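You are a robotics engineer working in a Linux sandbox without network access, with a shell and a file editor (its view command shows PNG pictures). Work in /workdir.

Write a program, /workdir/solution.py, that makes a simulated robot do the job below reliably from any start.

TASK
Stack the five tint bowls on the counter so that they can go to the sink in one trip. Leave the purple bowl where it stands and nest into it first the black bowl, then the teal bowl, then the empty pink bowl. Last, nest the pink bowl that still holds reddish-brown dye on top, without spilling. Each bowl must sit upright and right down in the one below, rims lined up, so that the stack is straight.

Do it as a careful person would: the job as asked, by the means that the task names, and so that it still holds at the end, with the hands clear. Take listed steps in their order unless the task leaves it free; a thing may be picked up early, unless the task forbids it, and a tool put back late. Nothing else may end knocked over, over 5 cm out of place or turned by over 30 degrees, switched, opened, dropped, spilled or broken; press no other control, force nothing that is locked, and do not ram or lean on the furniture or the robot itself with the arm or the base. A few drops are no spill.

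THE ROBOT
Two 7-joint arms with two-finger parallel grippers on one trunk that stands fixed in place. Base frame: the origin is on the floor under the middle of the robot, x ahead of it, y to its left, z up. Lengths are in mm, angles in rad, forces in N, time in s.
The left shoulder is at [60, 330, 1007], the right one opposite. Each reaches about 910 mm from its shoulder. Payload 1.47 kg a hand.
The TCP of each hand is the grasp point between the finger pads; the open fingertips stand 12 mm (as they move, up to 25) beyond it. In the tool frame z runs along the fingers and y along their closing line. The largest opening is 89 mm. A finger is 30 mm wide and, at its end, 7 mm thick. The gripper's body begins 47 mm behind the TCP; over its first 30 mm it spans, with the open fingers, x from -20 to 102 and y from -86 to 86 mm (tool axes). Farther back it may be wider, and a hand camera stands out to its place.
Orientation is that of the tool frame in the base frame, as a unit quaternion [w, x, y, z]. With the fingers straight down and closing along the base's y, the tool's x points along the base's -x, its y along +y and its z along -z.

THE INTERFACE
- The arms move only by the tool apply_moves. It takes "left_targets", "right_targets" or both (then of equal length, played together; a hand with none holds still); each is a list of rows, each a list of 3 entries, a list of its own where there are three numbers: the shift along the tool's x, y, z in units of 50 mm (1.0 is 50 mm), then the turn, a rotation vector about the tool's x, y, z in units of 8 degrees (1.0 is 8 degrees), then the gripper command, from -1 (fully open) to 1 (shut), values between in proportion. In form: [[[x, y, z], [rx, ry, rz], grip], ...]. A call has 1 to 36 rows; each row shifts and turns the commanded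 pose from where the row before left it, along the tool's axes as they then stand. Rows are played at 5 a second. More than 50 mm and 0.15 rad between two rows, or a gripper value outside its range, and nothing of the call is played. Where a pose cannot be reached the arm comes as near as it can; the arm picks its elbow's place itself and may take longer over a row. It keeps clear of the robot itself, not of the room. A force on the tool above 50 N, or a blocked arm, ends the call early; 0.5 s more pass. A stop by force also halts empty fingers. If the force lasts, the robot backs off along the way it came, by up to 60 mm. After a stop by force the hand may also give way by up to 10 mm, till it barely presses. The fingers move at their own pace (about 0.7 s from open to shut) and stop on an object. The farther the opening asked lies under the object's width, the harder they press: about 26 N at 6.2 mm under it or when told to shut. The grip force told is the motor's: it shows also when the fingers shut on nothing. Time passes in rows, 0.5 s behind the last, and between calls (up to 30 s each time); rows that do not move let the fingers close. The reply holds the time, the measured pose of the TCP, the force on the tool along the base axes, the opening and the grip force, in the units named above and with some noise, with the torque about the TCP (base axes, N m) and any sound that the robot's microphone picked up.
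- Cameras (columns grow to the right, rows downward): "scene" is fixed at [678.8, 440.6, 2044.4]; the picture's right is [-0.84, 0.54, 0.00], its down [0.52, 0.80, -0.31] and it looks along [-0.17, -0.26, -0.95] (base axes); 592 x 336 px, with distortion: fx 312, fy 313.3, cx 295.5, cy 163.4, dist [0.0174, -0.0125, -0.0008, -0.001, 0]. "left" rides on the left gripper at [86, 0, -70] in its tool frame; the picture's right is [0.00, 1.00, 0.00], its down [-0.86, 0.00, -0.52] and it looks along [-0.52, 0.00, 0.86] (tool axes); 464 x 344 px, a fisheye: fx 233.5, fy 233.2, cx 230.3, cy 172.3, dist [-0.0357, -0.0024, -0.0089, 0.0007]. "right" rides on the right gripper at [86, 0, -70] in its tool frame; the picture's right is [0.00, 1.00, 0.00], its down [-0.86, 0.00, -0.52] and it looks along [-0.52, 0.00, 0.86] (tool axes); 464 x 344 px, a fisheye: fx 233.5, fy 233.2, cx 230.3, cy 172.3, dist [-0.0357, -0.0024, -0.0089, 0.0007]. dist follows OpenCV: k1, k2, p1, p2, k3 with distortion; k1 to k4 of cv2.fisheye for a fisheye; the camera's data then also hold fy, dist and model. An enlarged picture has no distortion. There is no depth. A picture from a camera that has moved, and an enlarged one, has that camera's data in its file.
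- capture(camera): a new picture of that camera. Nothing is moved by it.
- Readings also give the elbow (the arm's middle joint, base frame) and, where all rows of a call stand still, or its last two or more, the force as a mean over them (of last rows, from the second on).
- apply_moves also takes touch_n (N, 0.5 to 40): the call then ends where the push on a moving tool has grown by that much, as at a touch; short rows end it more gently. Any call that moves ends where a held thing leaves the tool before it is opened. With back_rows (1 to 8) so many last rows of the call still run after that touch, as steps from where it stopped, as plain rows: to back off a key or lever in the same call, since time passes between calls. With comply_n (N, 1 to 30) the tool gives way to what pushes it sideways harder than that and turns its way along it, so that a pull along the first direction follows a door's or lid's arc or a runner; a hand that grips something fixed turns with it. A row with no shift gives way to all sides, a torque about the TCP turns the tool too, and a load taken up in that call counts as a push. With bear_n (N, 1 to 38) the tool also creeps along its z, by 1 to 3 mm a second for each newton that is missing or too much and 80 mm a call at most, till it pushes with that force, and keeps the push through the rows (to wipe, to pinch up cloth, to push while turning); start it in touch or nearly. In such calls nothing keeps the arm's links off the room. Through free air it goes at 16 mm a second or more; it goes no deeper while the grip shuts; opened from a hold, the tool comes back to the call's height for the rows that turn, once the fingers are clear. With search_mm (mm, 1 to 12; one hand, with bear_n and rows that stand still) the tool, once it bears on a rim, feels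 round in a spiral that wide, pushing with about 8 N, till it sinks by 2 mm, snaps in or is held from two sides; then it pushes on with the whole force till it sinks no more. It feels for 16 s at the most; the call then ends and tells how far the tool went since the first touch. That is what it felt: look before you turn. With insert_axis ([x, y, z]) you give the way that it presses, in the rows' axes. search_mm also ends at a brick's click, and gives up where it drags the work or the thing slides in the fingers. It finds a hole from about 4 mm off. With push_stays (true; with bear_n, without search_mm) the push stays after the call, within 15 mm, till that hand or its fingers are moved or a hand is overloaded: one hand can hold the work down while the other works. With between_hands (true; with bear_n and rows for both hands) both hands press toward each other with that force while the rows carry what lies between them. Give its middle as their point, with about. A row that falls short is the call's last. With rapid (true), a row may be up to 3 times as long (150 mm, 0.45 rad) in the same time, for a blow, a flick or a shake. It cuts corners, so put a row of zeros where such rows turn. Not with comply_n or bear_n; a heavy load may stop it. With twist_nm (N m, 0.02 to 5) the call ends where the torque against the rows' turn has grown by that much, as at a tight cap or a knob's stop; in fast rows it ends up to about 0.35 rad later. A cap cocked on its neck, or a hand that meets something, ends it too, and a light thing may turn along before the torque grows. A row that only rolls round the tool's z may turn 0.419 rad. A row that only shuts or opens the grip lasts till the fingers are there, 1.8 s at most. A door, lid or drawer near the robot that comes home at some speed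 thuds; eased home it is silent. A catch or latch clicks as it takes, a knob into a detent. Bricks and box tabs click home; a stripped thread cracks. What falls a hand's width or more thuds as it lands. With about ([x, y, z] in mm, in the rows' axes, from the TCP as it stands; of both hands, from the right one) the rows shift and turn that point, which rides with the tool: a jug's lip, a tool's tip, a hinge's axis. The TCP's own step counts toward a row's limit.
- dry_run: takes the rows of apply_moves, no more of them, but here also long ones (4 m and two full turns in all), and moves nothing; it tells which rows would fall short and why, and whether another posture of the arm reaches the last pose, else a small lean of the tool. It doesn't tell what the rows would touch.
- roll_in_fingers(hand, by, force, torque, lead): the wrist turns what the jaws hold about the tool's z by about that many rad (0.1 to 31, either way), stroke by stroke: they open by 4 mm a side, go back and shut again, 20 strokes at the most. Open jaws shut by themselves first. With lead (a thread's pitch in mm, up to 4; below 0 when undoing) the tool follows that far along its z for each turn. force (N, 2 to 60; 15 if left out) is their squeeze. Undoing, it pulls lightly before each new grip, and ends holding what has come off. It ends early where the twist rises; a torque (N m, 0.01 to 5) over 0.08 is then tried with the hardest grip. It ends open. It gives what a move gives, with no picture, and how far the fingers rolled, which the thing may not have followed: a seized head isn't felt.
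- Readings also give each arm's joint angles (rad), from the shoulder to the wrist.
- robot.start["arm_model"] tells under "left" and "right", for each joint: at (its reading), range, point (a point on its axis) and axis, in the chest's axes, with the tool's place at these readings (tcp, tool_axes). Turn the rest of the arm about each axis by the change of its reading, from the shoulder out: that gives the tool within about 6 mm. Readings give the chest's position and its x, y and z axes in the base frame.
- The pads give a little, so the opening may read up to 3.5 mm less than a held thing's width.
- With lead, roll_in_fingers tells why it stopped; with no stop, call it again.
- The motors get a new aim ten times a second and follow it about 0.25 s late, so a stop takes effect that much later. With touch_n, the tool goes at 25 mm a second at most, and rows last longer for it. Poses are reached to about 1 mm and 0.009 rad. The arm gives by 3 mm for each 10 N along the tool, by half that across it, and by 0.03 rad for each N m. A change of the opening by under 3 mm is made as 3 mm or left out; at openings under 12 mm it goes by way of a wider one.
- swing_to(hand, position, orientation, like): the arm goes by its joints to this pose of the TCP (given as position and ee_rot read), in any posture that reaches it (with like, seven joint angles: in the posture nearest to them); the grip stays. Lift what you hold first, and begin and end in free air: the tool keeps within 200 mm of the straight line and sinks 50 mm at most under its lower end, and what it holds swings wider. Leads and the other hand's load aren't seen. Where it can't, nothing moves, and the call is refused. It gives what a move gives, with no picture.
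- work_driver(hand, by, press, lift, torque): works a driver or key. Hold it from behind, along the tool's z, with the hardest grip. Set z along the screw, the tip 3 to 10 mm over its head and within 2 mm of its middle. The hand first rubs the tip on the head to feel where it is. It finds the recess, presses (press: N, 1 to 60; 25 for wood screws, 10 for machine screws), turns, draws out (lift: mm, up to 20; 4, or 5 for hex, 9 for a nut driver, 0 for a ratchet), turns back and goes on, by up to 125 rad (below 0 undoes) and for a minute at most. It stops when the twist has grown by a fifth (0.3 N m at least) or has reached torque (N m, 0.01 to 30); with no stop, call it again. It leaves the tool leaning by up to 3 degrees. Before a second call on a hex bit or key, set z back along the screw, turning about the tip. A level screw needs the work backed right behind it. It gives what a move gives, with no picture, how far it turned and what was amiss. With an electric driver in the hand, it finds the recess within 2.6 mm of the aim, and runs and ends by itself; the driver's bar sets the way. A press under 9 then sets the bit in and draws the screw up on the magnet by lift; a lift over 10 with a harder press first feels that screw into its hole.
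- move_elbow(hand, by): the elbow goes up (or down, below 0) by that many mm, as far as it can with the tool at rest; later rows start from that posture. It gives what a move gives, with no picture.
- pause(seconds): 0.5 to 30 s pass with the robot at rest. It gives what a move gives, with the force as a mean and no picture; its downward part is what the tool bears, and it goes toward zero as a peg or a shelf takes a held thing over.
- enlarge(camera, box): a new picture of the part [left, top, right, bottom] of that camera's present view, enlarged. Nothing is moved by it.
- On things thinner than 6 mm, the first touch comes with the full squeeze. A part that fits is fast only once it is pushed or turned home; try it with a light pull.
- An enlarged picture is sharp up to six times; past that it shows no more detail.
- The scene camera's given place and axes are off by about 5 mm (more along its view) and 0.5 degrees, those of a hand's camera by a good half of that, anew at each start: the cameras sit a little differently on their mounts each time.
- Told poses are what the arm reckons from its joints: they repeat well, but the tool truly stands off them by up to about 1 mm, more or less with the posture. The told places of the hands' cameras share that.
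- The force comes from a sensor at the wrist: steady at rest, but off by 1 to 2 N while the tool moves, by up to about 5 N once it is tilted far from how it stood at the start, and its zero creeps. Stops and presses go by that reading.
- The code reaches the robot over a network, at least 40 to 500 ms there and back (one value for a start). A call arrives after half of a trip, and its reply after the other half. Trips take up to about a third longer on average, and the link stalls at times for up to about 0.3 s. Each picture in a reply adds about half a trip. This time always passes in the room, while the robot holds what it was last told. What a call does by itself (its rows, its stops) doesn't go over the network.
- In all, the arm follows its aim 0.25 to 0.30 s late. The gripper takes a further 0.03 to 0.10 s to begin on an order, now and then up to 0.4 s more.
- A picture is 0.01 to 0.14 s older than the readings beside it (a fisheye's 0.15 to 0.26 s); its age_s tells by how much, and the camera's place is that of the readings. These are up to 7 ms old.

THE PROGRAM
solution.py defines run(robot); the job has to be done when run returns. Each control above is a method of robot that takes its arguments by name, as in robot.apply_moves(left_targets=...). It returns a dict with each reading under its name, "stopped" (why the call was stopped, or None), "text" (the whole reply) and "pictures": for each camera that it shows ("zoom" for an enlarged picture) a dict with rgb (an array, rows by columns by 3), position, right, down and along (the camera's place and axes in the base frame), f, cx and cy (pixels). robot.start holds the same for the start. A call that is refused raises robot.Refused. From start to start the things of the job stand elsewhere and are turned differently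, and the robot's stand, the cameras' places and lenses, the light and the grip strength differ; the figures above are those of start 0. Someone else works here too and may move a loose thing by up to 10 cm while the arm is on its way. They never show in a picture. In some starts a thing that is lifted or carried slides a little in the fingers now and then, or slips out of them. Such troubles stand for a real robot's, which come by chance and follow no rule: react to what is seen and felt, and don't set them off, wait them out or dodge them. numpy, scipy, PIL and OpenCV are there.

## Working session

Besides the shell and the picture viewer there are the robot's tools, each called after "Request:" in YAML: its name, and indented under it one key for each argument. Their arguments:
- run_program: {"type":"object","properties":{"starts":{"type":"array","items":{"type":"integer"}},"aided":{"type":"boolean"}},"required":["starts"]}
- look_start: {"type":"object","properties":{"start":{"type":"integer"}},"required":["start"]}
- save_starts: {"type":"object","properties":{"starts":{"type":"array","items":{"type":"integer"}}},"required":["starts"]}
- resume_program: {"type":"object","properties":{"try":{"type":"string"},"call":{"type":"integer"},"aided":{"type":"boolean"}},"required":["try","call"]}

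Start 0 reads:
clock: 0.0
left_position: [329.5, 211.4, 1282.8]
left_ee_rot: [0.0, 0.0, 1.0, 0.0]
left_force: [0.0, 0.0, 0.0]
left_wrist_torque: [0.0, 0.0, 0.0]
left_finger_gap: 88.8
left_gripper_force: 0.0
left_joint angles: [0.969, -0.372, -0.34, 1.419, -0.138, 2.072, -2.559]
left_elbow: [40.1, 390.2, 1298.0]
right_position: [316.7, -49.2, 1242.1]
right_ee_rot: [0.0, 0.001, 1.0, -0.001]
right_force: [0.0, 0.0, 0.0]
right_wrist_torque: [0.0, 0.0, 0.0]
right_finger_gap: 88.8
right_gripper_force: 0.1
right_joint angles: [0.852, -0.159, -0.017, 1.4, -0.003, 1.901, -2.307]
right_elbow: [64.0, -326.2, 1305.0]
chest position: [0.1, -0.2, 1007.0]
chest axes: [[1.0, 0.0, 0.0], [0.0, 1.0, 0.0], [0.0, 0.0, 1.0]]
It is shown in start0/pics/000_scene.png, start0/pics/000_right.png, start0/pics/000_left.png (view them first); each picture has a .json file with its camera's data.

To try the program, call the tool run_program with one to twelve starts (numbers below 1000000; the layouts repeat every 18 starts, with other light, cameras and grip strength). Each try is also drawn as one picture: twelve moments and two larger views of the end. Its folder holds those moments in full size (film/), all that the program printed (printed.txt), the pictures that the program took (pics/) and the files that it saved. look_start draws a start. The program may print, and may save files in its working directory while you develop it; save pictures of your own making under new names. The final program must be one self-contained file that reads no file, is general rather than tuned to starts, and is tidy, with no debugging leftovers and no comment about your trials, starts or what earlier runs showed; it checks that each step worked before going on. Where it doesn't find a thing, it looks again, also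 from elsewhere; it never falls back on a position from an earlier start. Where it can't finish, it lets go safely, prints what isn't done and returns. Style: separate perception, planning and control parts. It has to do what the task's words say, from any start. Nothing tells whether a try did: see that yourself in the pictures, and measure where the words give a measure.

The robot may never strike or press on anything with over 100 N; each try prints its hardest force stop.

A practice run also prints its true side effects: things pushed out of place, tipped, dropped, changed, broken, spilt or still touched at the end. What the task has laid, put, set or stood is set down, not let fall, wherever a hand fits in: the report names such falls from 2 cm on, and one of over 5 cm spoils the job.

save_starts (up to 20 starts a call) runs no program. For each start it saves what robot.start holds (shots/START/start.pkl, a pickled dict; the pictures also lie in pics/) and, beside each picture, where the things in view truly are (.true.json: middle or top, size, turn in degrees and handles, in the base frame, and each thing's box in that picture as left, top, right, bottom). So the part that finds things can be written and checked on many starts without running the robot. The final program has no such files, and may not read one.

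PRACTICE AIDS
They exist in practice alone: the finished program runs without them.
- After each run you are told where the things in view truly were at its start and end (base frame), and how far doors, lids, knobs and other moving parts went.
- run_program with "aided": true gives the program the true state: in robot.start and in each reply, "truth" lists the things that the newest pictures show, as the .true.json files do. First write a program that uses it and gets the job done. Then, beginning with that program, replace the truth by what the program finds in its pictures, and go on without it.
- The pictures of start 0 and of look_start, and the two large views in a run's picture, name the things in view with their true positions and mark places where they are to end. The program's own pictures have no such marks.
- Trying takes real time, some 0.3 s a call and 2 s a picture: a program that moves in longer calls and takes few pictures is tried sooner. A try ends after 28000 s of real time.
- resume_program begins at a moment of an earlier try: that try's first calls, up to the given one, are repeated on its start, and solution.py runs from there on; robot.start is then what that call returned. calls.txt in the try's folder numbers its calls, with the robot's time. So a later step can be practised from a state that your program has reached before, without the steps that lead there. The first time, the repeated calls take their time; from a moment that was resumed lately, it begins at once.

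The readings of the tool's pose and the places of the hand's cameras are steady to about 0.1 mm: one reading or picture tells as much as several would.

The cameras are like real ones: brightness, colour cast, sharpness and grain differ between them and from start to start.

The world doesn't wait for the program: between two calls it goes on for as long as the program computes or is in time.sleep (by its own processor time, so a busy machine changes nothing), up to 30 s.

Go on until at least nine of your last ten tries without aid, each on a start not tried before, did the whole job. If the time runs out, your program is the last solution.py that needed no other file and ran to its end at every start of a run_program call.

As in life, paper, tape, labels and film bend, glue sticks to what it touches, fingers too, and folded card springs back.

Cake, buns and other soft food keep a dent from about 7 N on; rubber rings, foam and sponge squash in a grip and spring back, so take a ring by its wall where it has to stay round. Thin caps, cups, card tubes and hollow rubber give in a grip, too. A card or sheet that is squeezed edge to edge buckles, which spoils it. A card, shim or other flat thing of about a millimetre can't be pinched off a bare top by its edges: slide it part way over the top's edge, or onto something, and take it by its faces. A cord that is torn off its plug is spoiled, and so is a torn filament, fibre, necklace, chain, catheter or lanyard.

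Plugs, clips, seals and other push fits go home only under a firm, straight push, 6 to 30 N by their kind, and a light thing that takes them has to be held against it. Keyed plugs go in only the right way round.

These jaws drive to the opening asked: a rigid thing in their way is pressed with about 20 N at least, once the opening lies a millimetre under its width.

```bash
cd /workdir; ls -laR . | head -50; cat start0/pics/*.json; nproc; free -g; python3 -c "import cv2, scipy, numpy; print(cv2.__version__, scipy.__version__, numpy.__version__)"
```

```text
.:
total 16
drwxr-xr-x  4 agent agent 4096 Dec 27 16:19 .
drwxr-xr-x 22 root  root  4096 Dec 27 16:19 ..
drwxr-xr-x  2 agent agent 4096 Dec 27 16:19 pics
drwxr-xr-x  3 agent agent 4096 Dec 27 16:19 start0

./pics:
total 8
drwxr-xr-x 2 agent agent 4096 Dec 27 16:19 .
drwxr-xr-x 4 agent agent 4096 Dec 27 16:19 ..

./start0:
total 12
drwxr-xr-x 3 agent agent 4096 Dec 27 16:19 .
drwxr-xr-x 4 agent agent 4096 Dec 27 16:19 ..
drwxr-xr-x 2 agent agent 4096 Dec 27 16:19 pics

./start0/pics:
total 872
drwxr-xr-x 2 agent agent   4096 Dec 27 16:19 .
drwxr-xr-x 3 agent agent   4096 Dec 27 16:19 ..
-rw-r--r-- 1 agent agent    269 Jan  1  1970 000_left.json
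-rw-r--r-- 1 agent agent 269230 Jan  1  1970 000_left.png
-rw-r--r-- 1 agent agent    273 Jan  1  1970 000_right.json
-rw-r--r-- 1 agent agent 248091 Jan  1  1970 000_right.png
-rw-r--r-- 1 agent agent    274 Jan  1  1970 000_scene.json
-rw-r--r-- 1 agent agent 351383 Jan  1  1970 000_scene.png
{"position": [243.9, 210.9, 1351.8], "right": [-0.0012, 1.0, 0.0002], "down": [0.8566, 0.0011, 0.516], "along": [0.516, 0.0008, -0.8566], "f": 233.5, "cx": 230.3, "cy": 172.3, "fy": 233.2, "dist": [-0.0357, -0.0024, -0.0089, 0.0007], "model": "fisheye", "age_s": 0.165}{"position": [230.1, -49.8, 1312.9], "right": [-0.0003, 1.0, -0.0007], "down": [0.8565, 0.0006, 0.5162], "along": [0.5162, -0.0005, -0.8565], "f": 233.5, "cx": 230.3, "cy": 172.3, "fy": 233.2, "dist": [-0.0357, -0.0024, -0.0089, 0.0007], "model": "fisheye", "age_s": 0.184}{"position": [678.8, 440.6, 2044.4], "right": [-0.8395, 0.5434, 0.0], "down": [0.516, 0.7971, -0.3136], "along": [-0.1704, -0.2633, -0.9495], "f": 312.0, "cx": 295.5, "cy": 163.4, "fy": 313.3, "dist": [0.0174, -0.0125, -0.0008, -0.001, 0], "model": "radial", "age_s": 0.033}2
               total        used        free      shared  buff/cache   available
Mem:               3           0           3           0           0           3
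Swap:              0           0           0
4.12.0 1.16.1 2.3.5
```

View /workdir/start0/pics/000_scene.png

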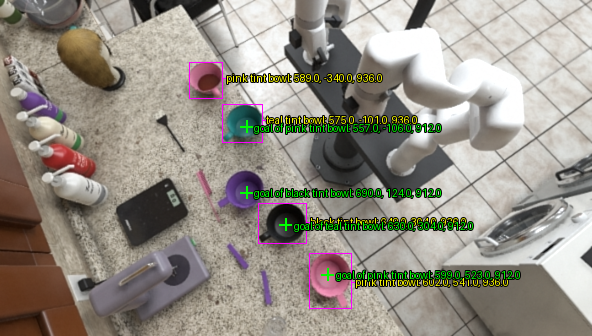

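View /workdir/start0/pics/000_right.png

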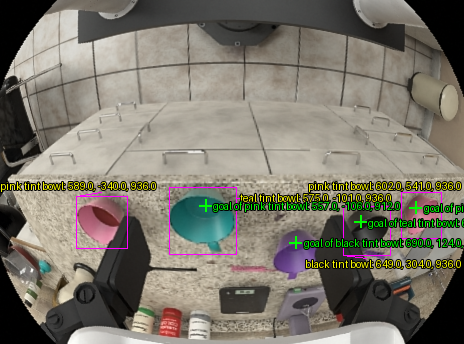

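View /workdir/start0/pics/000_left.png

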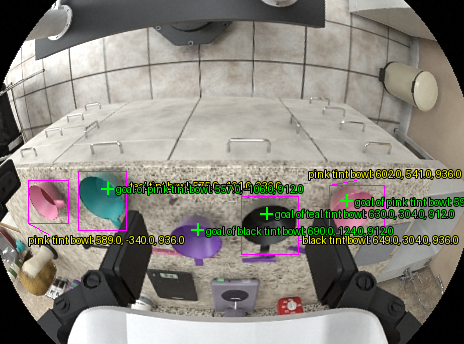

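Request:
save_starts:
  starts: [0,1,2,3,4,5,6,7,8,9,10,11,12,13,14,15,16,17]

```text
shots/0: start.pkl, pics/000_scene.true.json, pics/000_right.true.json, pics/000_left.true.json
shots/1: start.pkl, pics/000_scene.true.json, pics/000_right.true.json, pics/000_left.true.json
shots/2: start.pkl, pics/000_scene.true.json, pics/000_right.true.json, pics/000_left.true.json
shots/3: start.pkl, pics/000_scene.true.json, pics/000_right.true.json, pics/000_left.true.json
shots/4: start.pkl, pics/000_scene.true.json, pics/000_right.true.json, pics/000_left.true.json
shots/5: start.pkl, pics/000_scene.true.json, pics/000_right.true.json, pics/000_left.true.json
shots/6: start.pkl, pics/000_scene.true.json, pics/000_right.true.json, pics/000_left.true.json
shots/7: start.pkl, pics/000_scene.true.json, pics/000_right.true.json, pics/000_left.true.json
shots/8: start.pkl, pics/000_scene.true.json, pics/000_right.true.json, pics/000_left.true.json
shots/9: start.pkl, pics/000_scene.true.json, pics/000_right.true.json, pics/000_left.true.json
shots/10: start.pkl, pics/000_scene.true.json, pics/000_right.true.json, pics/000_left.true.json
shots/11: start.pkl, pics/000_scene.true.json, pics/000_right.true.json, pics/000_left.true.json
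shots/12: start.pkl, pics/000_scene.true.json, pics/000_right.true.json, pics/000_left.true.json
shots/13: start.pkl, pics/000_scene.true.json, pics/000_right.true.json, pics/000_left.true.json
shots/14: start.pkl, pics/000_scene.true.json, pics/000_right.true.json, pics/000_left.true.json
shots/15: start.pkl, pics/000_scene.true.json, pics/000_right.true.json, pics/000_left.true.json
shots/16: start.pkl, pics/000_scene.true.json, pics/000_right.true.json, pics/000_left.true.json
shots/17: start.pkl, pics/000_scene.true.json, pics/000_right.true.json, pics/000_left.true.json
```

```bash
cd /workdir; ls -R shots/0; cat shots/0/pics/000_scene.true.json; echo; python3 -c "
import pickle
d=pickle.load(open('shots/0/start.pkl','rb'))
for k,v in d.items():
    if k=='pictures':
        for c,p in v.items():
            print(c,{a:(b if a!='rgb' else b.shape) for a,b in p.items()})
    else: print(k,repr(v))
"
```

```text
shots/0:
pics
start.pkl

shots/0/pics:
000_left.json
000_left.png
000_left.true.json
000_right.json
000_right.png
000_right.true.json
000_scene.json
000_scene.png
000_scene.true.json
{"time_s": 0.0, "things": [{"name": "black tint bowl", "centre": [649.0, 304.0, 936.0], "size": [173.0, 129.0, 61.0], "yaw": 0.0, "tilt": 0, "foot_top_z": [905.0, 966.0], "box": [258, 203, 306, 243]}, {"name": "purple tint bowl", "top": [690.0, 124.0, 909.0], "size": [66.0, 66.0], "yaw": 0.0}, {"name": "teal tint bowl", "centre": [575.0, -101.0, 936.0], "size": [173.0, 129.0, 61.0], "yaw": 14.0, "tilt": 0, "foot_top_z": [905.0, 966.0], "box": [222, 104, 262, 142]}, {"name": "black bowl", "top": [630.0, 304.0, 909.0], "size": [66.0, 66.0], "yaw": 0.0}, {"name": "pink tint bowl", "centre": [602.0, 541.0, 936.0], "size": [173.0, 129.0, 61.0], "yaw": 82.0, "tilt": 0, "foot_top_z": [905.0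, 966.0], "box": [309, 253, 351, 308]}, {"name": "teal bowl", "top": [557.0, -106.0, 909.0], "size": [66.0, 66.0], "yaw": 14.0}, {"name": "pink tint bowl", "centre": [589.0, -340.0, 936.0], "size": [173.0, 129.0, 61.0], "yaw": 92.0, "tilt": 0, "foot_top_z": [905.0, 966.0], "box": [189, 62, 222, 98]}, {"name": "pink tint bowl", "top": [599.0, 523.0, 909.0], "size": [66.0, 66.0], "yaw": 82.0}]}
stopped None
text 'clock: 0.0\nleft_position: [329.5, 211.4, 1282.8]\nleft_ee_rot: [0.0, 0.0, 1.0, 0.0]\nleft_force: [0.0, 0.0, 0.0]\nleft_wrist_torque: [0.0, 0.0, 0.0]\nleft_finger_gap: 88.8\nleft_gripper_force: 0.0\nleft_joint angles: [0.969, -0.372, -0.34, 1.419, -0.138, 2.072, -2.559]\nleft_elbow: [40.1, 390.2, 1298.0]\nright_position: [316.7, -49.2, 1242.1]\nright_ee_rot: [0.0, 0.001, 1.0, -0.001]\nright_force: [0.0, 0.0, 0.0]\nright_wrist_torque: [0.0, 0.0, 0.0]\nright_finger_gap: 88.8\nright_gripper_force: 0.1\nright_joint angles: [0.852, -0.159, -0.017, 1.4, -0.003, 1.901, -2.307]\nright_elbow: [64.0, -326.2, 1305.0]\nchest position: [0.1, -0.2, 1007.0]\nchest axes: [[1.0, 0.0, 0.0], [0.0, 1.0, 0.0], [0.0, 0.0, 1.0]]'
clock 0.0
left_position [329.5, 211.4, 1282.8]
left_ee_rot [0.0, 0.0, 1.0, 0.0]
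left_force [0.0, 0.0, 0.0]
left_wrist_torque [0.0, 0.0, 0.0]
left_finger_gap 88.8
left_gripper_force 0.0
left_joint angles [0.969, -0.372, -0.34, 1.419, -0.138, 2.072, -2.559]
left_elbow [40.1, 390.2, 1298.0]
right_position [316.7, -49.2, 1242.1]
right_ee_rot [0.0, 0.001, 1.0, -0.001]
right_force [0.0, 0.0, 0.0]
right_wrist_torque [0.0, 0.0, 0.0]
right_finger_gap 88.8
right_gripper_force 0.1
right_joint angles [0.852, -0.159, -0.017, 1.4, -0.003, 1.901, -2.307]
right_elbow [64.0, -326.2, 1305.0]
chest position [0.1, -0.2, 1007.0]
chest axes [[1.0, 0.0, 0.0], [0.0, 1.0, 0.0], [0.0, 0.0, 1.0]]
scene {'position': array([ 678.8,  440.6, 2044.4]), 'right': array([-0.8395,  0.5434,  0.    ]), 'down': array([ 0.516 ,  0.7971, -0.3136]), 'along': array([-0.1704, -0.2633, -0.9495]), 'f': 312.0, 'cx': 295.5, 'cy': 163.4, 'fy': 313.3, 'dist': array([ 0.0174, -0.0125, -0.0008, -0.001 ,  0.    ]), 'model': 'radial', 'age_s': 0.033, 'rgb': (336, 592, 3)}
right {'position': array([ 230.1,  -49.8, 1312.9]), 'right': array([-3.e-04,  1.e+00, -7.e-04]), 'down': array([8.565e-01, 6.000e-04, 5.162e-01]), 'along': array([ 5.162e-01, -5.000e-04, -8.565e-01]), 'f': 233.5, 'cx': 230.3, 'cy': 172.3, 'fy': 233.2, 'dist': array([-0.0357, -0.0024, -0.0089,  0.0007]), 'model': 'fisheye', 'age_s': 0.184, 'rgb': (344, 464, 3)}
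left {'position': array([ 243.9,  210.9, 1351.8]), 'right': array([-1.2e-03,  1.0e+00,  2.0e-04]), 'down': array([0.8566, 0.0011, 0.516 ]), 'along': array([ 5.160e-01,  8.000e-04, -8.566e-01]), 'f': 233.5, 'cx': 230.3, 'cy': 172.3, 'fy': 233.2, 'dist': array([-0.0357, -0.0024, -0.0089,  0.0007]), 'model': 'fisheye', 'age_s': 0.165, 'rgb': (344, 464, 3)}
arm_model {'left': {'at': [0.96831, -0.37245, -0.33982, 1.41913, -0.13858, 2.07136, -2.55813], 'range': [[-3.05433, 3.05433], [-2.02458, 2.05949], [-3.05433, 3.05433], [-0.05236, 3.15905], [-3.05433, 3.05433], [-1.65806, 3.10669], [-3.05433, 3.05433]], 'point': [[60.0, 330.0, 0.0], [60.0, 330.0, 0.0], [-0.4, 417.8, 272.9], [40.1, 389.8, 290.9], [266.1, 253.5, 522.6], [266.1, 253.5, 522.6], [329.5, 211.6, 425.6]], 'axis': [[0.0, 0.0, -1.0], [0.8239, 0.5667, 0.0], [0.2062, -0.2998, -0.9315], [0.6009, 0.79, -0.1213], [-0.7322, 0.4833, -0.4798], [0.5509, 0.8346, -0.0001], [0.0001, 0.0, 1.0]], 'slides': [False, False, False, False, False, False, False], 'tcp': [329.5, 211.6, 275.8], 'tool_axes': [[-1.0, 0.0001, 0.0001], [0.0001, 1.0, 0.0], [-0.0001, 0.0, -1.0]]}, 'right': {'at': [0.85224, -0.15865, -0.01798, 1.3994, -0.00384, 1.90154, -2.30733], 'range': [[-3.05433, 3.05433], [-2.02458, 2.05949], [-3.05433, 3.05433], [-0.05236, 3.15905], [-3.05433, 3.05433], [-1.65806, 3.10669], [-3.05433, 3.05433]], 'point': [[60.0, -330.0, 0.0], [60.0, -330.0, 0.0], [29.5, -364.8, 289.3], [64.4, -326.4, 297.6], [265.5, -105.3, 481.9], [265.5, -105.3, 481.9], [316.6, -49.2, 384.9]], 'axis': [[0.0, 0.0, 1.0], [-0.7527, 0.6583, 0.0], [-0.104, -0.1189, 0.9874], [-0.741, 0.6715, 0.0028], [0.636, 0.7004, 0.324], [-0.7401, 0.6725, -0.0009], [0.0002, -0.0011, -1.0]], 'slides': [False, False, False, False, False, False, False], 'tcp': [316.6, -49.3,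 235.1], 'tool_axes': [[-1.0, 0.001, -0.0002], [0.001, 1.0, -0.0011], [0.0002, -0.0011, -1.0]]}}
```

```bash
cd /workdir; python3 -c "
import cv2, numpy as np
for g in range(3):
    ims=[cv2.imread(f'shots/{i}/pics/000_scene.png') for i in range(g*6,g*6+6)]
    print([i.shape for i in ims])
    ims=[cv2.resize(i,None,fx=1.5,fy=1.5,interpolation=cv2.INTER_CUBIC) for i in ims]
    cv2.imwrite(f'pics/m{g}.png',np.vstack([np.hstack(ims[r*2:r*2+2]) for r in range(3)]))
"
```

```text
[(336, 592, 3), (336, 592, 3), (336, 592, 3), (336, 592, 3), (336, 592, 3), (336, 592, 3)]
[(336, 592, 3), (336, 592, 3), (336, 592, 3), (336, 592, 3), (336, 592, 3), (336, 592, 3)]
[(336, 592, 3), (336, 592, 3), (336, 592, 3), (336, 592, 3), (336, 592, 3), (336, 592, 3)]
```

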